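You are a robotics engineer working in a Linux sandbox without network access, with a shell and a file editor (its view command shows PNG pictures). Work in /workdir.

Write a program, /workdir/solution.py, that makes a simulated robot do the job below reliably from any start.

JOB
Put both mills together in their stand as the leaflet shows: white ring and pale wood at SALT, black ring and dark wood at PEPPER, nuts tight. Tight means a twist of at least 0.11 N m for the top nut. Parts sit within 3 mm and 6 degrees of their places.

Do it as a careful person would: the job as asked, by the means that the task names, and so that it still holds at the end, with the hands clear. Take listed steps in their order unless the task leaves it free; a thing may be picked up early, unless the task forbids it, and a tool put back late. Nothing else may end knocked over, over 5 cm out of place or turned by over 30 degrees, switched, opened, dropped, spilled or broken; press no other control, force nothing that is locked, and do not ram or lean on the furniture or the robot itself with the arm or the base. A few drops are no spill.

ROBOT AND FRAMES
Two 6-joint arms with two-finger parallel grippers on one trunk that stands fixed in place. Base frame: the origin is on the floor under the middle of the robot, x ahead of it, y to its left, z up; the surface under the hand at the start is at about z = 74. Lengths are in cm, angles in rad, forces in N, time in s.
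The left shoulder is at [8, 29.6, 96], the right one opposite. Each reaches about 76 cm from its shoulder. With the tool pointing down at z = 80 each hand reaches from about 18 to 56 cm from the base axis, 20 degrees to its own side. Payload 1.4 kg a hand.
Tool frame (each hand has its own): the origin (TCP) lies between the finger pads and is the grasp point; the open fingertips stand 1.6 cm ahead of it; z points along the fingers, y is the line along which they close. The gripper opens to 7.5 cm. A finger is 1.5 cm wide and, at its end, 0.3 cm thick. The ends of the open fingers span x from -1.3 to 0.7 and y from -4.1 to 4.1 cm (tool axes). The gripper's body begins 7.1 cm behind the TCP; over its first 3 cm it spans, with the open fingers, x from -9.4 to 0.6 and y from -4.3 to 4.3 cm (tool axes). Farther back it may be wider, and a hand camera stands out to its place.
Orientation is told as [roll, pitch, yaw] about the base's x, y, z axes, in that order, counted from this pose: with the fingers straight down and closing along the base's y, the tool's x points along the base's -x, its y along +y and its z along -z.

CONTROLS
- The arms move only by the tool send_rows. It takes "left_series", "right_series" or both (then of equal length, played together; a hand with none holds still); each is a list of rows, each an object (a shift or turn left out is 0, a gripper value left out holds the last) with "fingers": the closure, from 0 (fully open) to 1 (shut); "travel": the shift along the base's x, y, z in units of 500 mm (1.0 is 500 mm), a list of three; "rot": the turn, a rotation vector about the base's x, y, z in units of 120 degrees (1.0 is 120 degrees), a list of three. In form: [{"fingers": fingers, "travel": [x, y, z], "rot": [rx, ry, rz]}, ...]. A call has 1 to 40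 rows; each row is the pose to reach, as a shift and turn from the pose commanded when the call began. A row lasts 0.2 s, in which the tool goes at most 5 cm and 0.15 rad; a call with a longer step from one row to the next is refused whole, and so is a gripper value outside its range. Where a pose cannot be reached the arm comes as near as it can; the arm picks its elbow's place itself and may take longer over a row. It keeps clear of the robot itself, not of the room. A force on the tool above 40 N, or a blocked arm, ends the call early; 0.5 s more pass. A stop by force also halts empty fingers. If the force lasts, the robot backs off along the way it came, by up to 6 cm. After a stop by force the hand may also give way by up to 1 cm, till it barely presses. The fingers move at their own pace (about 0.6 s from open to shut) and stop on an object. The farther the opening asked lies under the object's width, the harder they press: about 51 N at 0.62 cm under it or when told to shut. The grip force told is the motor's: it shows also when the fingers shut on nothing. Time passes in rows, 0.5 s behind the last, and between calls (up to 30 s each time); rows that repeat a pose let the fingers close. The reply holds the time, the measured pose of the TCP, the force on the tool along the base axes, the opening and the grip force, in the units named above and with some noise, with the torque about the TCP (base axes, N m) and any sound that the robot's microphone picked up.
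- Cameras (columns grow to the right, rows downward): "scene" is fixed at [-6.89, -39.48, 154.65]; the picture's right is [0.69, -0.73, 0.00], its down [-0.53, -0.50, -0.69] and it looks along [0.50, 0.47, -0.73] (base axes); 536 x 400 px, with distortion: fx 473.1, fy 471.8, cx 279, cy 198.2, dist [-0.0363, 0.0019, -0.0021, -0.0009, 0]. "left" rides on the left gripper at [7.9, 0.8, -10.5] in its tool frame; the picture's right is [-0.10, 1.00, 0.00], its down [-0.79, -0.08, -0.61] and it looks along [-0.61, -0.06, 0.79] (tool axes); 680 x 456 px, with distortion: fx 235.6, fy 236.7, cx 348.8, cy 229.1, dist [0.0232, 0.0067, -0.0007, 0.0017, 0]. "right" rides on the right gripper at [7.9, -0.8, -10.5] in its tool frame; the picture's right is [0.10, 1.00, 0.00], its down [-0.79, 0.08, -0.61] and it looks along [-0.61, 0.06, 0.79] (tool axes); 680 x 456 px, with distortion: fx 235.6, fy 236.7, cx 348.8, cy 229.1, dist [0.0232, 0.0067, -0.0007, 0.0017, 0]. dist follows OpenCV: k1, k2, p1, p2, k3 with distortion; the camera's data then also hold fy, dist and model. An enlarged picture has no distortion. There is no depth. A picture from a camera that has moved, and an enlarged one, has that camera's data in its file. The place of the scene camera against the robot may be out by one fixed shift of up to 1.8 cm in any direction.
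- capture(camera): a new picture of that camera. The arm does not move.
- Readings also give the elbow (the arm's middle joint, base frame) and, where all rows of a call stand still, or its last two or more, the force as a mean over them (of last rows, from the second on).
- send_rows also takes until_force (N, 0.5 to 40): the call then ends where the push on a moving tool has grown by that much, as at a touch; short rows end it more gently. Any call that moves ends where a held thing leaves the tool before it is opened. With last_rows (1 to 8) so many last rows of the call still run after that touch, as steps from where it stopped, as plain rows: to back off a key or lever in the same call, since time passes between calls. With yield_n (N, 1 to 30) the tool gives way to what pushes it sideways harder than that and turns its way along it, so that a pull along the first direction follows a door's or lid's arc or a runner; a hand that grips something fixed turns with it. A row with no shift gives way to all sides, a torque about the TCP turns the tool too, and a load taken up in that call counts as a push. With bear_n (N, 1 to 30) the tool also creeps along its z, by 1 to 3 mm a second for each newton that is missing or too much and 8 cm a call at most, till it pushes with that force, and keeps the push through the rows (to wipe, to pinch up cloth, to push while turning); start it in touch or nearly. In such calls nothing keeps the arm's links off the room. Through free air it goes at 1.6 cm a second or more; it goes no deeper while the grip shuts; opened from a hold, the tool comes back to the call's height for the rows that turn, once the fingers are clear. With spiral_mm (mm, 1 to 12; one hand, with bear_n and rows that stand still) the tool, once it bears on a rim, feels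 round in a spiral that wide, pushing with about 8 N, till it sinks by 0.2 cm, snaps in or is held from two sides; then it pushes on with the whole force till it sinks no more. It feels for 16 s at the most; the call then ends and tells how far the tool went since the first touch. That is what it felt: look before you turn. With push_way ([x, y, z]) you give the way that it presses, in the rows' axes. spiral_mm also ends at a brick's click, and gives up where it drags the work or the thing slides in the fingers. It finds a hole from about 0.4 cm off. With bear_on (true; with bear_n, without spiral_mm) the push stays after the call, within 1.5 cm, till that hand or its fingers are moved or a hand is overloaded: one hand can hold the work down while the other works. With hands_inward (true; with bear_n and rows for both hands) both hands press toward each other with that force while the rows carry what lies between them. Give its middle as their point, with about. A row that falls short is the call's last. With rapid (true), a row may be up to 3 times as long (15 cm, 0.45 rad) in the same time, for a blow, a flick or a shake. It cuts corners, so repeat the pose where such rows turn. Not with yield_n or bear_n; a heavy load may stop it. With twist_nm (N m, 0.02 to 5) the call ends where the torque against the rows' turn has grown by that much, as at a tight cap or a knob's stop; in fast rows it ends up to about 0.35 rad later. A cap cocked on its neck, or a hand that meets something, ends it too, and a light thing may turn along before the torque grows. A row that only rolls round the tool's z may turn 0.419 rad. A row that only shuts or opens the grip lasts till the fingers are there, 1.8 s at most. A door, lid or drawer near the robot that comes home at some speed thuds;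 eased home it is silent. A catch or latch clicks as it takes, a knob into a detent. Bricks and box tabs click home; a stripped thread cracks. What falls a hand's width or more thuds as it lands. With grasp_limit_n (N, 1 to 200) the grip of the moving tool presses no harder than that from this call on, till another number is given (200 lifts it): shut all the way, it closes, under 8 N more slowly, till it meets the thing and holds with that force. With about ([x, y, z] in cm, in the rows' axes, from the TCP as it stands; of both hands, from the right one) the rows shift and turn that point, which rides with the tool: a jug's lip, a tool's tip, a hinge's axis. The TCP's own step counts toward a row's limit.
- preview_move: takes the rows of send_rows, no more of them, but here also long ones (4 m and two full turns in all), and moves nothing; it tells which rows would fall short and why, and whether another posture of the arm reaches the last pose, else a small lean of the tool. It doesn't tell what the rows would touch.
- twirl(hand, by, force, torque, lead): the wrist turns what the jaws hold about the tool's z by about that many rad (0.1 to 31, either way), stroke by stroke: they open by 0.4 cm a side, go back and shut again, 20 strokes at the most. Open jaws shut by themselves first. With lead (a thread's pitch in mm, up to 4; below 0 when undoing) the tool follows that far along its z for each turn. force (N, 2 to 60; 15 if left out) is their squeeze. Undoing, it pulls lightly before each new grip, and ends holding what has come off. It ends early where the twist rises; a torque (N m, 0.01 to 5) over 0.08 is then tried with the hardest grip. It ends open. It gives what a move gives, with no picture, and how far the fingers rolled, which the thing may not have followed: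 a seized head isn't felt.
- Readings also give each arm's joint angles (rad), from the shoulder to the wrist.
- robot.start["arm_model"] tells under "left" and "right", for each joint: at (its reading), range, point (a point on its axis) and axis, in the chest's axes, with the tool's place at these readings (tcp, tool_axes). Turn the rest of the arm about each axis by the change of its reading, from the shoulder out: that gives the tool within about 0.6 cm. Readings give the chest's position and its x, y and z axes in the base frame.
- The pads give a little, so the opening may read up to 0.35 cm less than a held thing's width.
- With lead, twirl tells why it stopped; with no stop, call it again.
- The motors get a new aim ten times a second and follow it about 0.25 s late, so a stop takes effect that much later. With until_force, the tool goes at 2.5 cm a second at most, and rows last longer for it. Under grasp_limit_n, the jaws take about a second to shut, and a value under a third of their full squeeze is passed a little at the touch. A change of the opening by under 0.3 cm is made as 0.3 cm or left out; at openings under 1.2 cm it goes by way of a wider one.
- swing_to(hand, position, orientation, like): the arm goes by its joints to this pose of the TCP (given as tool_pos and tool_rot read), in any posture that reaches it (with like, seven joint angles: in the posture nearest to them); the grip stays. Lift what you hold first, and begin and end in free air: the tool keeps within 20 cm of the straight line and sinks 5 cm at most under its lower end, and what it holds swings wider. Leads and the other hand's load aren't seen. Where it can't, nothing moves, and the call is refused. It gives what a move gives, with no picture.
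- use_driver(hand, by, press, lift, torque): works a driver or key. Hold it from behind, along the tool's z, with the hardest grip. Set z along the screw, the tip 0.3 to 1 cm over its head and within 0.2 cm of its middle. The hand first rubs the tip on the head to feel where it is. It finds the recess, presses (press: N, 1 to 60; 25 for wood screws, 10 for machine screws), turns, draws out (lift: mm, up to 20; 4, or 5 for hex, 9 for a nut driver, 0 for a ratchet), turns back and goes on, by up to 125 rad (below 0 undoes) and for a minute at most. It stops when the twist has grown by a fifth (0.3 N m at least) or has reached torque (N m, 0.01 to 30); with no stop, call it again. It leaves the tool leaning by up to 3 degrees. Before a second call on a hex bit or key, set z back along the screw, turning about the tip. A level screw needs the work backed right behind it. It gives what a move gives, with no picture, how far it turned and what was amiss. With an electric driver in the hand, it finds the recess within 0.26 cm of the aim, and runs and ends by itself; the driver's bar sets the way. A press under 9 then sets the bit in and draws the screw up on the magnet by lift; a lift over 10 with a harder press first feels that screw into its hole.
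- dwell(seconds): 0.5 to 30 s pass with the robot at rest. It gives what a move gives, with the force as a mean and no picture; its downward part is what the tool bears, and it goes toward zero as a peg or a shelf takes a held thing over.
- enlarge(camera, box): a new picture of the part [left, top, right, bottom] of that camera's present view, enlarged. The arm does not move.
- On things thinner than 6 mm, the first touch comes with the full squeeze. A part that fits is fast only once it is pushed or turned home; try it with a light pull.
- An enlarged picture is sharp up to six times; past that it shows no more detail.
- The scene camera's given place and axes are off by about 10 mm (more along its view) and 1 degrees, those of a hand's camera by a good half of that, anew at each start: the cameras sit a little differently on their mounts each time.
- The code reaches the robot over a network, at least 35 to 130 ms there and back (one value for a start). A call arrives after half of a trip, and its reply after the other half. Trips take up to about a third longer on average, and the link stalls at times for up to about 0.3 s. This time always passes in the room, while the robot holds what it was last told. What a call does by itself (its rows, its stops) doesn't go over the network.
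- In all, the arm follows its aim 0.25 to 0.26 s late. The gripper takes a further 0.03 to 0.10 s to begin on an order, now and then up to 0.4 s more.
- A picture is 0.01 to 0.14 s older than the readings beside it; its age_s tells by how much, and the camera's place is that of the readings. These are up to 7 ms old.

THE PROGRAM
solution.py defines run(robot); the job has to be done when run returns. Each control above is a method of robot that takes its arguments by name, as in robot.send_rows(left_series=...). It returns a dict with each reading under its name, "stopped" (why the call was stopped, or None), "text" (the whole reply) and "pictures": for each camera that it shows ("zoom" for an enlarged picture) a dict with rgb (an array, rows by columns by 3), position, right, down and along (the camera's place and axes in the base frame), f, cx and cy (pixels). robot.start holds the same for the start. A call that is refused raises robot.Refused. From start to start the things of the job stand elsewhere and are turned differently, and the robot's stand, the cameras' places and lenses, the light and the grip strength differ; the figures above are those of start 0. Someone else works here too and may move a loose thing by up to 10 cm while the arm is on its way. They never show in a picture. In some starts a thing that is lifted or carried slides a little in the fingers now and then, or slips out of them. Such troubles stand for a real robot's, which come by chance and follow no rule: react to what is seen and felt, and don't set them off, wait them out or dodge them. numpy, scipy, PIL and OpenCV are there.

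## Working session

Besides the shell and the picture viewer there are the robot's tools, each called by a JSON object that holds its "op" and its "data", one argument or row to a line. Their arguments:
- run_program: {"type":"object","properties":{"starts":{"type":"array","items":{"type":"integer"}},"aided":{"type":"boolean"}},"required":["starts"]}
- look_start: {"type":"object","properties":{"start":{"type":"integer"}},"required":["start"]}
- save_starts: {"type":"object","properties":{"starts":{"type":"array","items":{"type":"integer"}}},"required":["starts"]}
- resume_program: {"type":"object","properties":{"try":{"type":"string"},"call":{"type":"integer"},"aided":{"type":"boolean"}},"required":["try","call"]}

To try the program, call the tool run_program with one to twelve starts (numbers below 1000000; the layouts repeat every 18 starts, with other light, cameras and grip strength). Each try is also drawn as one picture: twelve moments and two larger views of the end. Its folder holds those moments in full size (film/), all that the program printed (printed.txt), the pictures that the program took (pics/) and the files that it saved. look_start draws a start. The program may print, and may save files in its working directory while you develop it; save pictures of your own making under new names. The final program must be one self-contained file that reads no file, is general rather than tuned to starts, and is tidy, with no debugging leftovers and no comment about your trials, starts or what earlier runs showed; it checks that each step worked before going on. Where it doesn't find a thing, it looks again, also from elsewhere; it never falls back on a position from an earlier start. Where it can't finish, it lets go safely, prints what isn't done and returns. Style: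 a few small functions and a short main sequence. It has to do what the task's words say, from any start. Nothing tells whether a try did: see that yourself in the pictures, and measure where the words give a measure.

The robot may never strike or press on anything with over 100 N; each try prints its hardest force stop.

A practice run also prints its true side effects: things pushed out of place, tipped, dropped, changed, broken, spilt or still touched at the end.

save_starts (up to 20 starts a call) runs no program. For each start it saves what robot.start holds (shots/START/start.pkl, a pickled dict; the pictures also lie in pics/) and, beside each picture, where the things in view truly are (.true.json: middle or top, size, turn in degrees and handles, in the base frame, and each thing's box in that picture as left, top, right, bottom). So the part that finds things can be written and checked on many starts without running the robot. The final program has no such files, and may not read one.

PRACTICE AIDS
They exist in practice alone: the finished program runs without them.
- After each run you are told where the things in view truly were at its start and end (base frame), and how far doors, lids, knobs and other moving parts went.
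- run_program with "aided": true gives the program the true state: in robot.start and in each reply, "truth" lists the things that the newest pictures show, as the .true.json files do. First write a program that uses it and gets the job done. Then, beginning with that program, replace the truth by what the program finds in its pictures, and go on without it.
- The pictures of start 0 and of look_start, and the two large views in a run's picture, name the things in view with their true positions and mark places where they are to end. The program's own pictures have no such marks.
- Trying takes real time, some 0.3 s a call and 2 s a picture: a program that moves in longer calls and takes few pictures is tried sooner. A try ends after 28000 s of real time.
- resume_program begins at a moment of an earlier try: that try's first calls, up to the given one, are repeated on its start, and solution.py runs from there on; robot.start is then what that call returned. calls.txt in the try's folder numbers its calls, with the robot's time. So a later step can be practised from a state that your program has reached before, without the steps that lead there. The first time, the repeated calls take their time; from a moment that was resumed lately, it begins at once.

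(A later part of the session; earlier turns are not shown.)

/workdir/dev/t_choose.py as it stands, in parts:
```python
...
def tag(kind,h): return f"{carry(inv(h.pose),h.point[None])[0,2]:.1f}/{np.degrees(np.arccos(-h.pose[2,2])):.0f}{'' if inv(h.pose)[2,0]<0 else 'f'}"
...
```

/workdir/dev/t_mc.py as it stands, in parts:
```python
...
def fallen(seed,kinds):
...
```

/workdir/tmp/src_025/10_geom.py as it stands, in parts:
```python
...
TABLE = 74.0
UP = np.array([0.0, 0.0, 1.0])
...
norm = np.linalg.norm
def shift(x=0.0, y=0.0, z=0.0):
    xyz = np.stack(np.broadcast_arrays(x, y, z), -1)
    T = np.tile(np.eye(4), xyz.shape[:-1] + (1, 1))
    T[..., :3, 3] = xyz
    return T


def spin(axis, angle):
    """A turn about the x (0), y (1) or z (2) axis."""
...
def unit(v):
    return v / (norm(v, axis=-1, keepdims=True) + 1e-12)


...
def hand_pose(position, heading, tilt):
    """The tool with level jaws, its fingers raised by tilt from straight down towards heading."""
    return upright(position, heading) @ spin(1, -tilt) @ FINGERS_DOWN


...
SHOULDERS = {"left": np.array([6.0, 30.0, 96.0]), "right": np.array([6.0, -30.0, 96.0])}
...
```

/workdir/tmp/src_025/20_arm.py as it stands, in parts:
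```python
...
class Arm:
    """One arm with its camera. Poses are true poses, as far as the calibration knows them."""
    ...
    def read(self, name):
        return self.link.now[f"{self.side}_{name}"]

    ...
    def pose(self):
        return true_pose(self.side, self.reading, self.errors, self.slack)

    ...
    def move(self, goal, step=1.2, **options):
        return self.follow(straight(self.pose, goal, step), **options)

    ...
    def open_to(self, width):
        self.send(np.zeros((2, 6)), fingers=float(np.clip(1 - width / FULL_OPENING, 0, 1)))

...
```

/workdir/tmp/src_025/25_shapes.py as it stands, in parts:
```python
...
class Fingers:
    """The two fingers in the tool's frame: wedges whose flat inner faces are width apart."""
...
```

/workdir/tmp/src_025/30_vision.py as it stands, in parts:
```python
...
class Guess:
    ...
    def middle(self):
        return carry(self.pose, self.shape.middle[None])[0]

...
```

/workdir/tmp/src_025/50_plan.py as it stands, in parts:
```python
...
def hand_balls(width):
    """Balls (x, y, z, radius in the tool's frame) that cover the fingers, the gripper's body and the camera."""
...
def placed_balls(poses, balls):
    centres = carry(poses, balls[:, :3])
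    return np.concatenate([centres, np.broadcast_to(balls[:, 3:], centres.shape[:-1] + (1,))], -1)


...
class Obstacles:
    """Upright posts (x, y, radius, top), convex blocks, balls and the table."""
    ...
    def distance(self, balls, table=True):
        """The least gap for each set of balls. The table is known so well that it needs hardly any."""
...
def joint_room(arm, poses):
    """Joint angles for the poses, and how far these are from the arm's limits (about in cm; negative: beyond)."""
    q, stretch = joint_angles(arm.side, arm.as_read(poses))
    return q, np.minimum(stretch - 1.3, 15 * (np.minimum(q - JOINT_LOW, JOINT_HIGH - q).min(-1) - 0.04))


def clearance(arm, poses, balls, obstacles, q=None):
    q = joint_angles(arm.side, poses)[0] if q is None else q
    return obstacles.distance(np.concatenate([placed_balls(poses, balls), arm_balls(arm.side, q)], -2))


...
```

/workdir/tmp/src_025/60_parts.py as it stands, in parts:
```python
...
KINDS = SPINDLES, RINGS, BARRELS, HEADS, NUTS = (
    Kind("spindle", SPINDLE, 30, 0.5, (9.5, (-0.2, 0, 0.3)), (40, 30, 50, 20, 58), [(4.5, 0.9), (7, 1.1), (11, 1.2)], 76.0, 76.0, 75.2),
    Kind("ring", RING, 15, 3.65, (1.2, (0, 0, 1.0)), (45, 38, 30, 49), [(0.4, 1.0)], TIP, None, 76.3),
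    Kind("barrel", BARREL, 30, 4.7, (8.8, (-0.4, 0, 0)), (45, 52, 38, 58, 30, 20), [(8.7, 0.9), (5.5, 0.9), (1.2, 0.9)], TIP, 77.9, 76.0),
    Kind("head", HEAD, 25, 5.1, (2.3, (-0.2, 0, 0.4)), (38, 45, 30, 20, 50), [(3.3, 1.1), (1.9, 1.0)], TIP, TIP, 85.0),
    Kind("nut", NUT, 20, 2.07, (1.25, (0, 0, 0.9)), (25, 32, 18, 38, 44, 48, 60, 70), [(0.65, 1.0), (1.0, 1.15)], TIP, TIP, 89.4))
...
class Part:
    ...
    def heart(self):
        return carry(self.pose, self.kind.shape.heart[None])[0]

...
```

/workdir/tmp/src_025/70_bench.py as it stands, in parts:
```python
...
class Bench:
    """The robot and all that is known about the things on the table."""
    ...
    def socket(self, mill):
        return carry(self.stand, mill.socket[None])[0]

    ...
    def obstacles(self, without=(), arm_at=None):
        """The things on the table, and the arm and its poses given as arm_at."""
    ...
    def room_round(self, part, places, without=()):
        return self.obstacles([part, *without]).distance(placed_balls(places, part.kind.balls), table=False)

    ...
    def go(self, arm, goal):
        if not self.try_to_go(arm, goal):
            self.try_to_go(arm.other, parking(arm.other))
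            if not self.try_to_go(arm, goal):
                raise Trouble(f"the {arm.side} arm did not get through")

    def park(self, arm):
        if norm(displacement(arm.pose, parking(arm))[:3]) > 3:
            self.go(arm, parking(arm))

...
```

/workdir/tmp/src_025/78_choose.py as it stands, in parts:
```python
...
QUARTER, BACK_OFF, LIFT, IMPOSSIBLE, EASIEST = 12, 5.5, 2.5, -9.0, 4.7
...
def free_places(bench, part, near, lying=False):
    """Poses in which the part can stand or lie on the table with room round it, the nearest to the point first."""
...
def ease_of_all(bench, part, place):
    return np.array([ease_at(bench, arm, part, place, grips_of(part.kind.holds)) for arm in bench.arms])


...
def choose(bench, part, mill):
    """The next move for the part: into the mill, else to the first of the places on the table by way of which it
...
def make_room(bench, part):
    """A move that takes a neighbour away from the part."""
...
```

View /workdir/runs/025_start101/film.png

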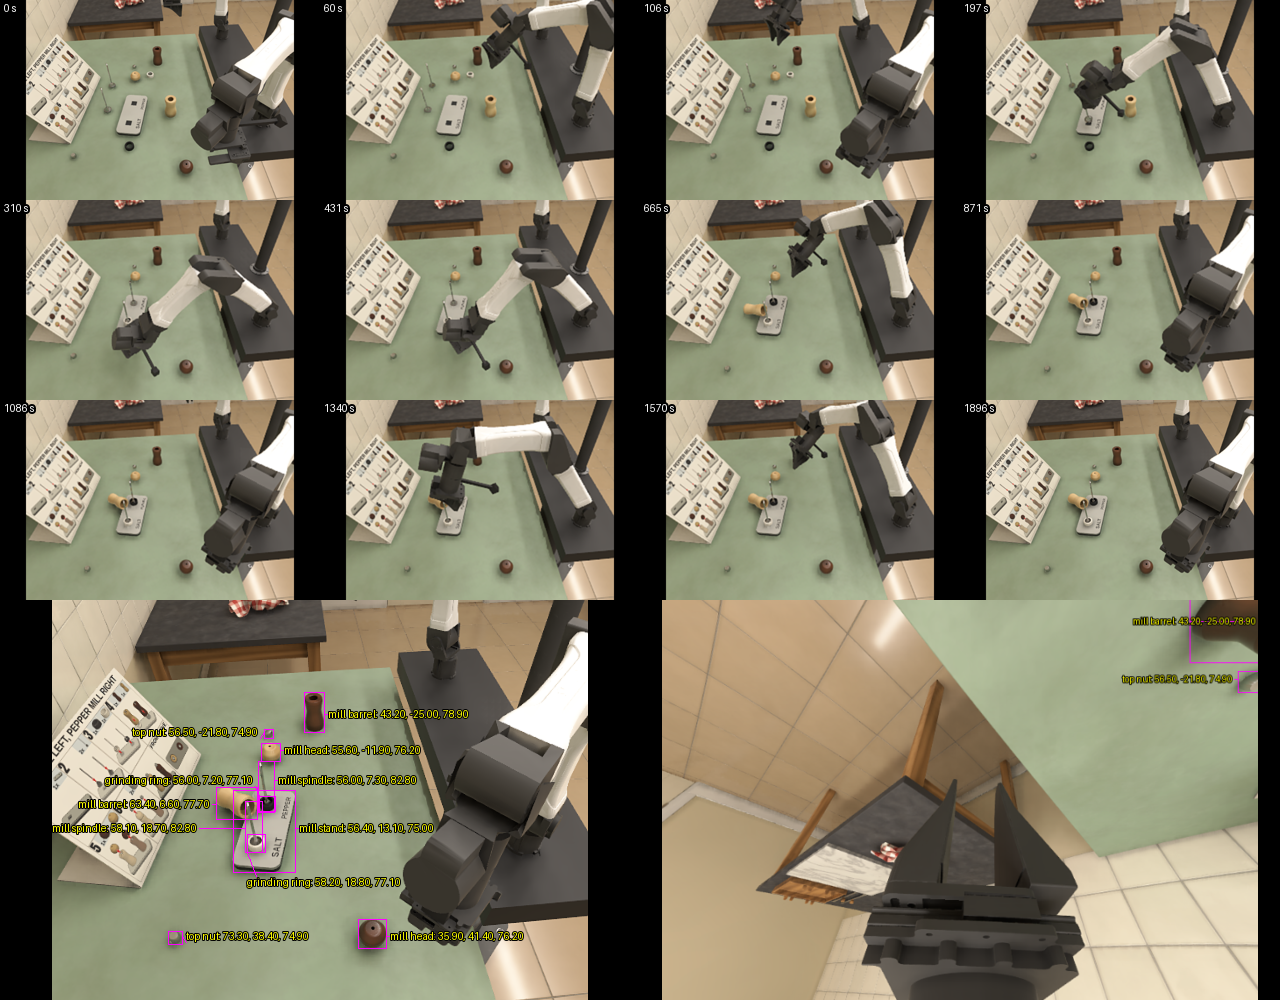

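```bash
cd /workdir && cat dev/t_mc.py dev/lib.py; cat src/10_geom.py | sed -n 60,134p
```

```text
"""python3 dev/t_mc.py seed count [kinds] : can parts that fell near their place be got into the mill?"""
exec(open('/workdir/dev/t_choose.py').read().split("if __name__=='__main__':\n  for a in sys.argv[1:]:\n    d,call,kind")[0])
RUNS=[os.path.basename(d) for d in sorted(glob.glob('/workdir/runs/020_start*'))]; ST={}
def fallen(seed,kinds):
    rng=np.random.default_rng(seed); d=RUNS[rng.integers(len(RUNS))]
    if d not in ST:
        r=Run(d); ST[d]=(r,[e for e in r.log if e['kind']=='state' and e['state']['known']][0]['state']); r.log=r.fits=r.views=None
    b=restore(*ST[d]); kind=kinds[rng.integers(len(kinds))]; m=rng.integers(2)
    for k in KINDS:
        for j,mill in enumerate(b.mills):
            c=[p for p in b.loose(k) if p.pale in (None,mill.pale)]
            if not c: return None
            p=min(c,key=lambda p:norm(p.foot[:2]-[6,0]))
            if k is kind and j==m:
                if ease_of_all(b,p,p.pose).max()<0: return None
                rests=kind.shape.rests(); lying=kind.shape.lying(); home=p.middle
                for _ in range(100):
                    rest=lying if rng.random()<.6 else rests[rng.integers(len(rests))]; rolls=abs(rest[2,2])<.3 and kind is not SPINDLES
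                    to=unit(b.socket(mill)-home)*rng.uniform(0,5); xy=home[:2]+to[:2]+rng.normal(size=2)*(9 if rolls else 5 if kind is SPINDLES else 2.5)
                    P=upright([*xy,0],rng.uniform(0,7))@rest
                    if b.room_round(p,P)>-.1 and sample(b.table,((xy-CELLS[0,0])/CELL)[None,None])[0,0]>-2: p.pose=P; return d,b,p,mill
                return None
            p.pose=b.in_mill(mill,k.seat); mill.parts[k]=p
def play(b,p,mill):
    steps=[]
    for _ in range(6):
        mv=choose(b,p,mill) or make_room(b,p)
        if not mv: return steps+['STUCK']
        steps.append(f"{'' if mv.part is p else 'ROOM '}{mv.arm.side[0]}{tag(mv.part.kind,mv.hold)}({mv.score:.1f})")
        if mv.place is None: return steps+['ok']
        mv.part.pose=mv.place
    return steps+['LOOP']
if __name__=='__main__':
  kinds=[k for k in KINDS if len(sys.argv)<4 or k.name in sys.argv[3]]
  for seed in range(int(sys.argv[1]),int(sys.argv[1])+int(sys.argv[2])):
    got=fallen(seed,kinds)
    if not got: continue
    d,b,p,mill=got; t0=time.time(); reach=min(norm(p.middle[:2]-s[:2]) for s in SHOULDERS.values())
    head=f"{seed} {d[9:]} {p.kind.name} {p.middle[:2].round(0)} ax{p.pose[:3,2].round(1)} reach {reach:.0f} room {b.room_round(p,p.pose):.1f}"
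    print(head,*play(b,p,mill),f'{time.time()-t0:.0f}s',flush=True)
import glob,json,pickle,sys,os,time
for f in sorted(glob.glob('/workdir/src/*.py')): exec(compile(open(f).read(),f,'exec'))
np.set_printoptions(precision=2, suppress=True, linewidth=220)
class _A: table_tint=None; width=0; pose=shift(0,0,-100)
NOARM=_A(); NOARM.other=NOARM
def load_pic(f):
    c=json.load(open(f[:-4]+'.json')); c['rgb']=cv2.imread(f)[:,:,::-1]; return c
def load_view(f,pose=None):
    c=load_pic(f); return View(c,camera_pose(c) if pose is None else pose,NOARM)
def draw(view,items,z=1):
    im=cv2.resize(view.rgb.astype(np.uint8)[:,:,::-1].copy(),None,fx=z,fy=z,interpolation=cv2.INTER_CUBIC)
    for shape,T,col,*h in items:
        tr=Trace(view,shape,T,h[0] if h else ())
        for u,v in tr.pixels: cv2.circle(im,(int(((u+.5)*z-.5)*16),int(((v+.5)*z-.5)*16)),14,col,-1,cv2.LINE_AA,4)
    return im
def label(im,t):
    for k,l in enumerate(t.split('\n')):
        cv2.putText(im,l,(4,16+18*k),0,0.55,(0,0,0),3,cv2.LINE_AA); cv2.putText(im,l,(4,16+18*k),0,0.55,(0,255,255),1,cv2.LINE_AA)
    return im
def sheet(ims,out,cols=3,scale=1.0):
    ims=[cv2.resize(i,None,fx=scale,fy=scale,interpolation=cv2.INTER_AREA) if scale!=1 else i for i in ims]
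    h=max(i.shape[0] for i in ims); w=max(i.shape[1] for i in ims); rows=-(-len(ims)//cols)
    S=np.zeros((rows*h,cols*w,3),np.uint8)
    for k,i in enumerate(ims): S[k//cols*h:k//cols*h+i.shape[0],k%cols*w:k%cols*w+i.shape[1]]=i
    cv2.imwrite(out,S)
from scipy.spatial import cKDTree
def measured_edges(view,shape,T,width=2.0,hiders=()):
    tr=Trace(view,shape,T,hiders); where,st=tr.peaks(view,int(3*width+2))
    w=st*np.exp(-0.5*(where/width)**2); j=w.argmax(1); i=np.arange(len(j)); k=w[i,j]>0.25
    return (tr.pixels+where[i,j][:,None]*tr.normals)[k],tr.normals[k]
def edge_res(view,shape,T,px,nn):
    eye=carry(inv(T),view.eye[None])[0]; sc=view.f/norm(eye-shape.middle)
    P,Tg,_=shape.edges(eye,1.5/sc); W=carry(T,P); u=view.project(W); a=unit(view.project(W+1e-3*Tg@T[:3,:3].T)-u); n=a[:,::-1]*[1,-1]
    f=lambda u,n:np.c_[u,4*(n[:,0]**2-n[:,1]**2),8*n[:,0]*n[:,1]]
    j=cKDTree(f(u,n)).query(f(px,nn))[1]; sg=np.sign((n[j]*nn).sum(1))
    return ((px-u[j])*n[j]).sum(1)*sg,sc
def fit_shape(make,x0,sd,obs,rounds=4,widths=(3,2,1.5,1.2)):
    """obs: list of [view,T,cov,hiders]; Schur-complement Gauss-Newton"""
    x=np.array(x0,float); x0=x.copy(); sd=np.array(sd,float)*np.ones(len(x)); T0=[o[1].copy() for o in obs]
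    for w in widths:
        E=[measured_edges(o[0],make(x),o[1],w,o[3]) for o in obs]
        for it in range(2):
            H=np.diag(1/sd**2); g=-(x-x0)/sd**2; back=[]; allr=[]
            shapes=[make(x+np.eye(len(x))[k]*0.004) for k in range(len(x))]; sh=make(x)
            for o,(px,nn),t0 in zip(obs,E,T0):
                v,T,cov=o[:3]
                if len(px)<10: back.append(None); continue
                r,sc=edge_res(v,sh,T,px,nn); allr.append(r)
                A=np.stack([(edge_res(v,s,T,px,nn)[0]-r)/0.004 for s in shapes],-1); A=np.clip(A,-3*sc,3*sc)
                B=np.stack([(edge_res(v,sh,T@from_twist(d*5e-4),px,nn)[0]-r)/5e-4 for d in np.eye(6)],-1)
                wt=1/(1+(r/(w/2))**2)/0.7**2
                Hb=(B.T*wt)@B+inv(cov); gb=-(B.T*wt)@r-inv(cov)@to_twist(inv(t0)@T); C=(A.T*wt)@B
                H+=(A.T*wt)@A-C@inv(Hb)@C.T; g+=-(A.T*wt)@r-C@inv(Hb)@gb; back.append((Hb,gb,C))
            dx=np.linalg.solve(H,g); x+=dx
            for o,b in zip(obs,back):
                if b: o[1]=o[1]@from_twist(np.linalg.solve(b[0],b[1]-b[2].T@dx))
        print('w',w,'med',np.median(abs(np.concatenate(allr))).round(3),np.round(x,3).tolist())
    print('sd',np.sqrt(np.diag(inv(H))).round(3).tolist())
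    return x
class Run:
    def __init__(s,d):
        s.d=d if d.startswith('/') else '/workdir/runs/'+d; s.log=pickle.load(open(s.d+'/log.pkl','rb'))
        s.files=[f for f in sorted(glob.glob(s.d+'/pics/*.png'),key=lambda f:int(os.path.basename(f).split('_')[0])) if not os.path.basename(f).startswith('000')]
        s.views={e['index']:e for e in s.log if e['kind']=='view'}; s.fits=[e for e in s.log if e['kind']=='fit']
    def view(s,i,pose=None):
        e=s.views[i]; v=load_view(s.files[i],e['pose'] if pose is None else pose)
        for k in ('side','reading','slack','tool','width','index','truth','table_tint'): setattr(v,k,e.get(k))
        v.fingers=[(get_shape(n),p) for n,p in e['fingers']] if 'fingers' in e else [(Fingers(v.width),v.tool)]
        return v
    def show(s,e,z=1,extra=()):
        v=s.view(e['index'],e['cam']); h=[(get_shape(n),p) for n,p in e['hiders']]; sh=get_shape(e['shape'])
        return label(draw(v,[(sh,e['T'],(255,200,0),h),(sh,e['pose'],(0,0,255),h),*extra],z),f"{s.d[-12:]} p{e['index']} {e['shape']} q{e['quality']:.2f} v{e['visible']:.2f}")
def get_shape(n): return Fingers(n[1]) if isinstance(n,tuple) else SPINDLE.foot if n=='FOOT' else globals()[n]
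def survey_views(s):
    r=Run(f'008_start{s}'); cal=[e for e in r.log if e['kind']=='cal'][-1]; out=[]
    for i,e in r.views.items():
        if e.get('tag')=='survey':
            err=cal['x'][3:].reshape(2,-1)[int(e['side']=='right')]
            tool=true_pose(e['side'],e['reading'],err,e['slack']); v=r.view(i,tool@cal['mounts'][e['side']][0]); v.tool=tool; v.raw=e['pose']; v.fingers=[(Fingers(v.width),tool)]; out.append(v)
    for side in SHOULDERS:
        V=[v for v in out if v.side==side]; t=np.median(tints(np.vstack([v.rgb[:300:4,::4] for v in V[:2]+V[6:8]])).reshape(-1,3),0)
        for v in V: v.table_tint=t
    return out
def things(s): return json.load(open(f'/workdir/shots/{s}/pics/000_scene.true.json'))['things']

class FakeRobot:
    def __init__(s,n): s.start=pickle.load(open(f'/workdir/shots/{n}/start.pkl','rb'))
def true_stand(s):
    t=[t for t in things(s) if 'stand' in t['name']][0]; return upright([*t['centre'][:2],76],rad(t['yaw']))

def true_bench(s):
    b=Bench(FakeRobot(s)); b.stand=true_stand(s); T=things(s)

    for k in KINDS:
        for t in T:
            if k.name in t['name']:
                if t.get('tilt',0)>20: print('   tilted',t)
                b.parts.append(Part(k,None,upright([*t['centre'][:2],TABLE],rad(t['yaw']))))
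    b.table=np.ones(CELLS.shape[:2],np.float32)
    M=pickle.load(open('/workdir/tmp/maps.pkl','rb'))
    if s in M: b.table,b.leaflet=M[s]
    else: b.leaflet=block(shift(200,0,TABLE),(20,100,27))
    return b


def jacobian(function, x, step=1e-4):
    here = function(x)
    return np.stack([(function(x + step * d) - here) / step for d in np.eye(len(x))], -1)


def unit(v):
    return v / (norm(v, axis=-1, keepdims=True) + 1e-12)


def grid(*axes):
    return np.stack(np.meshgrid(*axes, indexing="ij"), -1).reshape(-1, len(axes))


def wrap(angle, period=2 * np.pi):
    return (angle + period / 2) % period - period / 2


def upright(foot, yaw):
    return shift(*np.moveaxis(np.asarray(foot, float), -1, 0)) @ spin(2, yaw)


def yaw_of(T):
    return np.arctan2(T[..., 1, 0], T[..., 0, 0])


def spun_like(T, model):
    """T turned about its own z to where it comes nearest to the model."""
    return T @ spin(2, yaw_of(inv(T) @ model))


FINGERS_DOWN = spin(1, np.pi)


def hand_pose(position, heading, tilt):
    """The tool with level jaws, its fingers raised by tilt from straight down towards heading."""
    return upright(position, heading) @ spin(1, -tilt) @ FINGERS_DOWN


# ---------------------------------------------------------------- kinematics

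SHOULDERS = {"left": np.array([6.0, 30.0, 96.0]), "right": np.array([6.0, -30.0, 96.0])}
UPPER_ARM, FOREARM, WRIST, ELBOW_BEND = 26.40, 25.22, 7.39, 0.2402
FLANGE_TO_TOOL = FINGERS_DOWN @ shift(4.39, 0, 16.64)
JOINT_AXES = (2, 1, 1, 1, 0, 2)
LINKS = (shift(), shift(2), shift(z=UPPER_ARM) @ spin(1, -ELBOW_BEND),
         shift(z=FOREARM) @ spin(1, ELBOW_BEND - np.pi), shift(z=-WRIST), shift())
JOINT_LOW = np.array([-2.5, -1.536, 0.035, -1.536, -1.536, -2.059])
JOINT_HIGH = np.array([2.5, 2.059, 3.054, 1.536, 1.536, 2.059])


def joint_frames(side, q, links=LINKS):
    """The frames of the six joints and, last, of the tool."""
    frames = [shift(*SHOULDERS[side])]
    for j, axis in enumerate(JOINT_AXES):
        frames.append(frames[-1] @ links[j] @ spin(axis, q[..., j]))
    return frames[1:] + [frames[-1] @ FLANGE_TO_TOOL]


def joint_angles(side, T, least_bend=0.0):
    """Joint angles for tool poses, and how much of the arm's stretch is left (negative: out of reach)."""
    flange = T @ inv(FLANGE_TO_TOOL)
    x, y, z = np.moveaxis(flange[..., :3, 3] - SHOULDERS[side], -1, 0)
    heading = np.arctan2(y, x)
    M = spin(2, -heading) @ flange
    pitch = np.arctan2(M[..., 0, 2], M[..., 2, 2])
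    sway = np.arcsin(np.clip(-M[..., 1, 2], -1, 1))
    roll = np.arctan2(M[..., 1, 0], M[..., 1, 1])
    out, up = np.hypot(x, y) - 2 + WRIST * np.sin(pitch), z + WRIST * np.cos(pitch)
    span = np.hypot(out, up)
    elbow = np.arccos(np.clip((span ** 2 - UPPER_ARM ** 2 - FOREARM ** 2) / (2 * UPPER_ARM * FOREARM), -1, np.cos(least_bend)))
    lift = np.arctan2(out, up) - np.arctan2(FOREARM * np.sin(elbow), UPPER_ARM + FOREARM * np.cos(elbow))
    wrist = np.pi + pitch - lift - elbow - ELBOW_BEND
    return np.stack([heading, lift, elbow + ELBOW_BEND, wrist, sway, roll], -1), UPPER_ARM + FOREARM - span
```

```bash
cd /workdir && cat src/25_shapes.py | sed -n 1,185p
```

```text
# ---------------------------------------------------------------- shapes
# A shape tells its edges as seen from an eye in its own frame: points, their tangents and, where that is
# known, the direction in which the picture gets brighter.

def polyline(corners, spacing):
    """Points at about the spacing along a line through the corners, and their tangents."""
    corners = np.asarray(corners, float)
    steps = np.diff(corners, axis=0)
    length = np.r_[0, np.cumsum(norm(steps, axis=1))]
    count = max(1, int(length[-1] / spacing))
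    at = (np.arange(count) + 0.5) * length[-1] / count
    piece = np.searchsorted(length, at) - 1
    tangents = unit(steps)[piece]
    return corners[piece] + tangents * (at - length[piece])[:, None], tangents


def square(half, centre):
    return centre + half * np.array([[1, 1, 0], [-1, 1, 0], [-1, -1, 0], [1, -1, 0], [1, 1, 0]])


def joined(pieces):
    return tuple(np.concatenate(column) for column in zip(*pieces))


class StandShape:
    """The stand; its origin is the middle of its top."""
    HALF, CORNER, SOCKET_HALF, PLATE, HEIGHT = (11.2, 5.2), 1.84, 1.266, 0.76, 2.0
    middle, radius, spacing = np.zeros(3), HALF[0], 0.25

    def __init__(self, sockets):
        self.sockets = sockets

    def edges(self, eye, spacing):
        angles = np.linspace(0, np.pi / 2, 9) + np.pi / 2 * np.arange(4)[:, None]
        centres = np.array([[1, 1], [-1, 1], [-1, -1], [1, -1]]) * np.subtract(self.HALF, self.CORNER)
        rim = (centres[:, None] + self.CORNER * np.dstack([np.cos(angles), np.sin(angles)])).reshape(-1, 2)
        points, tangents = polyline(np.c_[rim, np.zeros(len(rim))][np.r_[:len(rim), 0]], spacing)
        inward = np.cross(UP, tangents)
        pieces = [(points, tangents, inward)]
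        facing = ((points - eye) * inward).sum(1) > 0.2 * eye[2]
        pieces.append((points[facing] - self.PLATE * UP, tangents[facing], inward[facing]))
        for socket in self.sockets:
            points, tangents = polyline(square(self.SOCKET_HALF, socket), spacing / 1.5)
            pieces.append((points, tangents, np.cross(tangents, UP)))
        return joined(pieces)


class Fingers:
    """The two fingers in the tool's frame: wedges whose flat inner faces are width apart."""
    FRONT, TIP, BASE = 0.62, 1.6, -6.3
    BACK = np.array([[-0.55, 1.55], [-2.1, -0.2], [-9.4, -5.3], [-9.4, -6.3]])
    THICKNESS = np.array([[0.275, 1.6], [0.735, -1.0], [2.4, -5.8]])
    middle, spacing = np.zeros(3), 0.05

    def __init__(self, width):
        self.half = width / 2

    def back(self, z):
        return np.interp(-z, -self.BACK[:, 1], self.BACK[:, 0])

    def thickness(self, z):
        return np.interp(-z, -self.THICKNESS[:, 1], self.THICKNESS[:, 0])

    def edges(self, eye, spacing):
        pieces = []
        for side in (-1, 1):
            outer = [[self.FRONT, side * (self.half + self.thickness(z)), z] for z in (1.3, -0.8)]
            inner = [[self.back(z), side * self.half, z] for z in (1.35, -0.1)]
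            tip = [[x, side * self.half, self.TIP] for x in (0.3, -0.4)]
            end = [[self.FRONT, side * (self.half + y), self.TIP] for y in (0.06, 0.22)]
            for line, brighter in ((outer, (0, side, 0)), (inner, (0, -side, 0)), (tip, UP), (end, UP)):
                points, tangents = polyline(line, spacing / (3 if line is end else 1))
                pieces.append((points, tangents, np.tile(brighter, (len(points), 1))))
        return joined(pieces)

    def hides(self, eye, points, margin):
        way = points[:, None] + unit(eye - points)[:, None] * np.r_[0:4:0.12, 4:30:0.4][:, None]
        x, y, z = np.moveaxis(way, -1, 0)
        finger = (abs(y) > self.half - margin) & (abs(y) < self.half + self.thickness(z) + margin)
        body = (abs(y) < 4.6) & (z < self.BASE)
        return ((finger | body) & (z < self.TIP + margin) & (z > -20)
                & (x < self.FRONT + margin) & (x > self.back(z) - margin)).any(1)


class Turned:
    """A body of revolution. Its profile runs (radius, height) from the foot up the outside to the top;
    creases are the numbers of the profile's corners that show as a line against the body itself."""
    spacing = 0.04

    def __init__(self, profile, creases=(), bore=0.0):
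        self.profile, self.creases, self.bore = np.array(profile, float), creases, bore
        self.radius, self.height = self.profile.max(0)
        self.middle = UP * self.height / 2
        heights = np.linspace(0, self.height, 100)
        self.heart = UP * np.average(heights, weights=np.interp(heights, *self.profile.T[::-1]) ** 2)

    def rests(self):
        """The poses in which it can rest on the table with its heart over the origin, upright first."""
        section = np.vstack([self.profile, self.profile * [-1, 1]]) - self.heart[1:]
        hull, poses = ConvexHull(section), []
        for ends, (outward, upward, offset) in zip(section[hull.simplices], hull.equations):
            along = ends @ [-upward, outward]
            if outward > -1e-6 and along.min() < -0.2 and along.max() > 0.2:
                poses.append(shift(z=TABLE - offset) @ spin(1, np.arctan2(abs(outward), -upward)) @ shift(*-self.heart))
        return sorted(poses, key=lambda T: -T[2, 2])

    def lying(self):
        return min(self.rests(), key=lambda T: abs(T[2, 2]))

    def hides(self, eye, points, margin):
        rays = unit(eye - points)
        nearest = ((self.middle - points) * rays).sum(1, keepdims=True)
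        steps = np.maximum(nearest + np.linspace(-1, 1, 90) * np.hypot(self.radius, self.height / 2), 0.05)
        x, y, z = np.moveaxis(points[:, None] + rays[:, None] * steps[..., None], -1, 0)
        radius = np.interp(z, self.profile[:, 1], self.profile[:, 0])
        return ((z > -margin) & (z < self.height + margin) & (np.hypot(x, y) < radius + margin)).any(1)

    def edges(self, eye, spacing):
        corners = np.vstack([[0, 0], self.profile, [0, self.height]])
        normals = unit(np.diff(corners, axis=0))[:, ::-1] * [1, -1]
        distance, bearing = np.hypot(*eye[:2]), np.arctan2(eye[1], eye[0])

        def faces_eye(k, angles):
            return (normals[k, 0] * (distance * np.cos(angles - bearing) - corners[k, 0])
                    + normals[k, 1] * (eye[2] - corners[k, 1])) > 0

        def circle(radius, z):
            angles = np.linspace(0, 2 * np.pi, int(2 * np.pi * radius / spacing) + 4, endpoint=False)
            outward = np.c_[np.cos(angles), np.sin(angles), 0 * angles]
            return angles, radius * outward + z * UP, np.cross(UP, outward)

        pieces = []
        for k in range(1, len(corners) - 1):
            angles, points, tangents = circle(*corners[k])
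            below, above = faces_eye(k - 1, angles), faces_eye(k, angles)
            keep = (below != above) | (below & above & (k - 1 in self.creases))
            pieces.append((points[keep], tangents[keep]))
            if abs(normals[k, 0]) > 0.05:
                cosine = (corners[k, 0] - normals[k, 1] / normals[k, 0] * (eye[2] - corners[k, 1])) / distance
                for angle in bearing + np.array([-1, 1]) * np.arccos(cosine) if abs(cosine) < 1 else ():
                    ends = corners[k:k + 2, [0, 0, 1]] * [np.cos(angle), np.sin(angle), 1]
                    pieces.append(polyline(ends, spacing))
        if self.bore and eye[2] > self.height + 0.1 * distance:
            pieces.append(circle(self.bore, self.height)[1:])
        points, tangents = joined(pieces)
        keep = ~self.hides(eye, points, -0.02)
        return points[keep], tangents[keep], np.zeros((keep.sum(), 3))


class Spindle(Turned):
    """A turned rod, burr and flange on a square foot, which takes the place of the profile's first piece."""

    def __init__(self, profile, creases, half, chamfer):
        super().__init__(profile, creases)
        self.half, self.chamfer, self.flange = half, chamfer, self.profile[1, 1]
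        self.foot = SimpleNamespace(edges=self.foot_edges, middle=np.zeros(3), spacing=self.spacing)

    def foot_edges(self, eye, spacing):
        corners = square(self.half, UP * self.chamfer)
        facing = (corners[:-1] + corners[1:])[:, :2] @ eye[:2] > 2 * self.half ** 2 + 0.3 * norm(eye[:2])
        lines = [corners[k:k + 2] for k in range(4) if facing[k]]
        lines += [[corners[k], [*corners[k, :2], self.flange]] for k in range(4) if facing[k] != facing[k - 1]]
        points, tangents = joined([polyline(line, spacing) for line in lines or [corners]])
        keep = ~self.hides(eye, points, 0.0)
        return points[keep], tangents[keep], np.zeros((keep.sum(), 3))

    def edges(self, eye, spacing):
        turned = super().edges(eye, spacing)
        keep = turned[0][:, 2] > self.flange - 0.01
        return joined([[column[keep] for column in turned], self.foot_edges(eye, spacing)])


# The sockets stand off the middle, away from the words; as these are read, SALT is on the left, at -x.
SOCKETS = np.array([[-5.8, 0.6, 0], [5.8, 0.6, 0]])
STAND, STAND_TURNED, STAND_OUTLINE = StandShape(SOCKETS), StandShape(-SOCKETS), StandShape([])
SPINDLE = Spindle([(1.0, 0.0), (1.0, 0.81), (1.75, 0.81), (1.75, 1.11), (1.25, 1.11), (1.25, 1.5), (0.6, 2.7),
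                   (0.3, 2.7), (0.3, 15.02), (0.18, 15.2)], creases=(3,), half=1.205, chamfer=0.12)
RING = Turned([(1.77, 0.0), (1.9, 0.05), (1.9, 1.4), (1.75, 1.6)], creases=(3,), bore=1.31)
BARREL = Turned([(2.57, 0.0), (2.69, 0.22), (2.69, 2.03), (2.15, 4.95), (2.095, 5.7), (2.15, 6.32), (2.49, 8.78),
                 (2.44, 9.6), (2.29, 9.8)], bore=1.33)
HEAD = Turned([(0.935, 0.0), (1.11, 0.19), (1.11, 0.8), (2.1, 0.8), (2.57, 1.59), (2.595, 2.77), (2.415, 3.26),
               (1.69, 4.26), (1.4, 4.4)], bore=0.335)
NUT = Turned([(0.535, 0.0), (1.077, 0.305), (1.077, 1.41), (0.8, 1.8)], creases=(3,))
```

```bash
cd /workdir && cat >> src/86_fetch.py <<'EOF'


# ---------------------------------------------------------------- pushing a part that no hand can take

def pushes(bench, arm, part, step):
    """The ways, best first, on which the shut fingers go down behind the part and push it by the step."""
    shape, balls, body = part.kind.shape, hand_balls(0), placed_balls(part.pose, part.kind.balls)
    back, rise, pan, tilt, roll = np.random.default_rng(0).uniform(
        [0.6, 0, -0.9, 0, -1.8], [2 + shape.height / shape.radius / 2, 0.8, 0.9, 1.5, 1.8], (3000, 5)).T
    tips = np.r_[part.heart[:2], body[:, 2].min()] + shape.radius * (rise[:, None] * UP - back[:, None] * unit(step))
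    tools = hand_pose(tips, np.arctan2(*(part.heart - SHOULDERS[arm.side])[1::-1]) + pan, tilt) @ spin(2, roll)
    starts = tools[:, None] @ shift(z=-Fingers.TIP - np.array([BACK_OFF, 2, 0]))
    ways = np.concatenate([starts, shift(*np.outer(step, [0.3, 0.6, 1])) @ starts[:, 2:]], 1)
    usable = (joint_room(arm, ways)[1].min(1) > -0.2) & (tips[:, 2] > TABLE + 0.4)
    ways, scores = ways[usable], -(back + 2 * rise + 0.2 * abs(roll))[usable]
    if not len(ways):
        return ways
    gaps = np.minimum(clearance(arm, ways, balls, bench.obstacles([part])).min(1),
                      Obstacles([], [], body).distance(placed_balls(ways[:, :3], balls)).min(1))
    order = np.argsort(-scores - np.minimum(gaps, 1.2))
    return ways[order[gaps[order] > 0.45]]


def nudge(bench, part):
    """Pushes the part towards a free place; tells whether there was a way to."""
    for place in free_places(bench, part, part.heart)[:30]:
        step = (place[:3, 3] - part.heart) * [1, 1, 0]
        room = bench.room_round(part, shift(*np.outer(step, np.linspace(0, 1, 8))) @ part.pose)
        if norm(step) < 6 or room.min() < min(room[0] - 0.1, 1):
            continue
        for arm in bench.arms:
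            for way in pushes(bench, arm, part, step)[:1]:
                bench.park(arm.other)
                arm.open_to(0)
                bench.go(arm, way[0])
                arm.move(way[2])
                arm.move(way[-1], 0.5, touching=True)
                arm.move(shift(*step - 2 * unit(step)) @ way[0])
                part.pose = shift(*step) @ part.pose
                return True
    return False
EOF
cat dev/t_choose.py; cat dev/e13.py
```

```text
exec(open('/workdir/dev/t_survey2.py').read().split("if __name__")[0])
def state_at(d,call):
    r=Run(d); S=[e for e in r.log if e['kind']=='state' and e['state']['known']]; return r,restore(r,[s for s in S if s['call']>=call][0]['state'])
def tag(kind,h): return f"{carry(inv(h.pose),h.point[None])[0,2]:.1f}/{np.degrees(np.arccos(-h.pose[2,2])):.0f}{'' if inv(h.pose)[2,0]<0 else 'f'}"
def brief(kind,T): return [{tag(kind,h):(int((t>0).sum()),round(float(t.max()),1)) for h,t in zip(kind.holds,A) if t.max()>0} for A in T]
if __name__=='__main__':
  for a in sys.argv[1:]:
    d,call,kind,m=a.split(':'); r,b=state_at(d.replace('/','_start'),int(call)); kind=[k for k in KINDS if k.name==kind][0]; mill=b.mills[int(m)]
    for part in b.loose(kind):
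        if part.pale not in (None,mill.pale): continue
        t0=time.time(); mv=choose(b,part,mill)
        print(a,'foot',part.foot,'axis',part.pose[:3,2],'->',mv and (mv.arm.side,tag(kind,mv.hold),round(mv.score,1),None if mv.place is None else mv.place[:3,2:].T),f'{time.time()-t0:.0f}s')
        print('  here',brief(kind,[ease_at(b,arm,part,part.pose,grips_of(kind.holds)) for arm in b.arms]))
        print('  into',brief(kind,[ease_in(b,arm,part,mill,grips_of(kind.mill_holds)) for arm in b.arms]))
        P=b.parts; b.parts=[part]; print('  alone',brief(kind,[ease_at(b,arm,part,part.pose,grips_of(kind.holds)) for arm in b.arms])); b.parts=P

# ======================= dev: ways past the head's catch
def run(robot):
    class R:
        start = dict(robot.start)
    R.start['pictures'] = {s: dict(position=[0, 0, 0], right=[1, 0, 0], down=[0, 1, 0], along=[0, 0, 1]) for s in SHOULDERS}
    link = Link(R); link.robot = robot
    arm = link.arms[0]; arm.errors = np.array(ERR)
    gate = np.array([44.45, 3.97])
    arm.in_hand = inv(arm.pose) @ shift(44.45, 4.05, 89.7) @ spin(1, rad(0.7)) @ spin(0, rad(0.4))
    def at(z, dx=0, dy=0, yaw=0): return shift(gate[0] + dx, gate[1] + dy, z) @ spin(2, yaw)
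    def back():
        arm.move(arm.holding(at(89.85)), 0.5); arm.settle(arm.holding(at(89.75)), arm.in_hand[:3, 3], 0.08)
    def plain(): arm.move(arm.holding(at(arm.part_pose[2, 3] - 1.5)), 0.5, touching=True)
    def shoulder(): arm.drive(arm.joints + np.outer([0.4, 0.7, 1], shoulder_turn(arm, at(0)[:3, 3], 1.5)), touching=True)
    def twist():
        z = arm.part_pose[2, 3]; k = np.linspace(0, 1, 9)[1:]
        arm.follow(arm.holding(np.array([at(z - 1.5 * s, yaw=rad(12) * np.sin(2 * np.pi * s)) for s in k])), touching=True)
    def circle():
        z = arm.part_pose[2, 3]; k = np.linspace(0, 1, 11)[1:]
        arm.follow(arm.holding(np.array([at(z - min(1.5, 3 * s), 0.5 * np.cos(2.5 * np.pi * s) * (s < 1), 0.5 * np.sin(2.5 * np.pi * s) * (s < 1)) for s in k])), touching=True)
    def inward():
        d = unit((SHOULDERS['left'][:2] - gate)); z = arm.part_pose[2, 3]
        arm.follow(arm.holding(np.array([at(z - 1.5 * s, *(0.7 * d * s)) for s in (0.33, 0.66, 1)])), touching=True)
    def outward():
        d = -unit((SHOULDERS['left'][:2] - gate)); z = arm.part_pose[2, 3]
        arm.follow(arm.holding(np.array([at(z - 1.5 * s, *(0.7 * d * s)) for s in (0.33, 0.66, 1)])), touching=True)
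    res = {}
    for n in range(6):
        for f in (plain, shoulder, twist, circle, inward, outward):
            p0 = arm.part_pose[:3, 3] - at(0)[:3, 3]; f(); P = arm.part_pose
            res.setdefault(f.__name__, []).append(f"{P[2, 3]:.1f}({p0[0]:.2f},{p0[1]:.2f})")
            back()
    for k, v in res.items(): print(k, *v)
```

```bash
cd /workdir && cat > dev/t_mc2.py <<'EOF'
"""python3 dev/t_mc2.py seed count [kinds] : like t_mc, the fall anywhere on the way to the mill; with pushes"""
src=open('/workdir/dev/t_mc.py').read().split("if __name__=='__main__':\n  kinds")[0]
src=src.replace("to=unit(b.socket(mill)-home)*rng.uniform(0,5)","to=(b.socket(mill)-home)*rng.uniform(0,1)**2").replace("if b.room_round(p,P)>-.1","if b.room_round(p,P)>-.9")
exec(src)
WAY=[]
Arm.move=lambda s,goal,*a,**k:WAY.append((s.side,goal)); Arm.open_to=lambda *a:None; Bench.go=lambda *a:None; Bench.park=lambda *a:None
def play(b,p,mill):
    steps=[]
    for _ in range(7):
        mv=choose(b,p,mill) or make_room(b,p)
        if not mv:
            h=p.heart
            if not nudge(b,p): return steps+['STUCK']
            side,T=WAY[-3]; steps.append(f"PUSH {side[0]}{(p.heart-h)[:2].round(0)} tilt{np.degrees(np.arccos(-T[2,2])):.0f} tip{(T@shift(z=1.6))[:3,3]-h}"); continue
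        steps.append(f"{'' if mv.part is p else 'ROOM '}{mv.arm.side[0]}{tag(mv.part.kind,mv.hold)}({mv.score:.1f})")
        if mv.place is None: return steps+['ok']
        mv.part.pose=mv.place
    return steps+['LOOP']
if __name__=='__main__':
  kinds=[k for k in KINDS if len(sys.argv)<4 or k.name in sys.argv[3]]
  for seed in range(int(sys.argv[1]),int(sys.argv[1])+int(sys.argv[2])):
    got=fallen(seed,kinds)
    if not got: continue
    d,b,p,mill=got; t0=time.time(); reach=min(norm(p.middle[:2]-s[:2]) for s in SHOULDERS.values())
    head=f"{seed} {d[9:]} {p.kind.name} {p.middle[:2].round(0)} ax{p.pose[:3,2].round(1)} reach {reach:.0f} room {b.room_round(p,p.pose):.1f}"
    if ease_of_all(b,p,p.pose).max()>0: print(head,'takes',flush=True); continue
    print(head,*play(b,p,mill),f'{time.time()-t0:.0f}s',flush=True)
EOF
(OMP_NUM_THREADS=1 timeout 550 python3 dev/t_mc2.py 0 150 > tmp/mc_a.txt 2>&1 &) ; OMP_NUM_THREADS=1 timeout 550 python3 dev/t_mc2.py 1000 150 barrel > tmp/mc_b.txt 2>&1; sleep 5; for f in tmp/mc_a.txt tmp/mc_b.txt; do echo $f $(wc -l < $f) takes $(grep -c takes $f); grep -v takes $f | cut -c1-230; done
```

```text
tmp/mc_a.txt 50 takes 42
9 16 nut [68.  4.] ax[ 1.  -0.3  0. ] reach 67 room 1.3 PUSH l[-11.  14.] tilt53 tip[ 1.68 -2.02  0.53] l1.2/120(4.1) r1.3/60(4.5) ok 27s
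22 4 ring [66.  4.] ax[ 0.9 -0.3  0. ] reach 65 room 1.1 STUCK 0s
26 6 barrel [ 72. -13.] ax[-0.3 -1.  -0. ] reach 68 room 3.5 STUCK 5s
32 6 spindle [ 66. -16.] ax[ 0.9  0.5 -0.1] reach 61 room 1.0 ROOM r8.8/45(5.6) r4.5/128(4.3) l4.5/52f(4.2) l9.5/40(5.6) ok 47s
39 9 barrel [60.  2.] ax[-0.4  0.9 -0. ] reach 61 room 0.1 ROOM r3.3/60(3.5) PUSH l[ 2. 22.] tilt45 tip[-0.66 -8.05  1.41] l8.8/52(3.8) ok 50s
48 11 ring [54. -7.] ax[-0.6 -0.8  0. ] reach 53 room 0.0 ROOM r2.3/38(4.3) r1.2/68f(4.7) l1.2/49(4.4) ok 28s
49 1 ring [58. 14.] ax[ 0.7 -0.8  0. ] reach 55 room 0.5 PUSH l[-6.  4.] tilt32 tip[ 3.   -1.96  0.45] l1.2/105(4.6) r1.2/49(5.1) ok 20s
50 4 head [72.  1.] ax[0.9 0.4 0. ] reach 72 room 6.5 STUCK 3s
tmp/mc_b.txt 150 takes 142
1001 6 barrel [ 74. -36.] ax[ 0.2  1.  -0. ] reach 68 room 5.6 ROOM r2.3/38(5.6) PUSH r[-12.   0.] tilt52 tip[ 3.94 -0.05  1.84] r8.7/76f(3.0) l8.8/52(5.4) ok 18s
1042 4 barrel [75. 21.] ax[-0.6 -0.8 -0. ] reach 69 room 5.6 PUSH l[-13.  15.] tilt52 tip[ 2.58 -2.98  1.84] l8.8/60f(4.6) l8.8/45(5.6) ok 16s
1086 22 barrel [66.  4.] ax[ 0.2 -1.  -0. ] reach 65 room 0.1 STUCK 0s
1093 6 barrel [ 80. -22.] ax[ 1.  -0.2 -0. ] reach 75 room 1.7 STUCK 5s
1099 12 barrel [65. -4.] ax[ 0.  1. -0.] reach 65 room 2.2 ROOM r8.8/45(5.6) r1.2/135(2.7) l8.8/52(5.3) ok 49s
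1112 12 barrel [63.  7.] ax[-0.4 -0.9 -0. ] reach 61 room 1.8 PUSH l[-1. 11.] tilt44 tip[ 0.71 -8.51  0.18] l8.7/76f(3.5) l8.8/45(5.6) ok 16s
1135 6 barrel [74. -8.] ax[ 0.2 -1.  -0. ] reach 71 room 2.5 STUCK 3s
1142 12 barrel [71. 14.] ax[ 0.2  1.  -0. ] reach 67 room 6.0 PUSH l[-9.  5.] tilt53 tip[ 3.13 -1.62  1.82] l8.7/76f(3.1) r8.8/45(5.6) ok 16s
```

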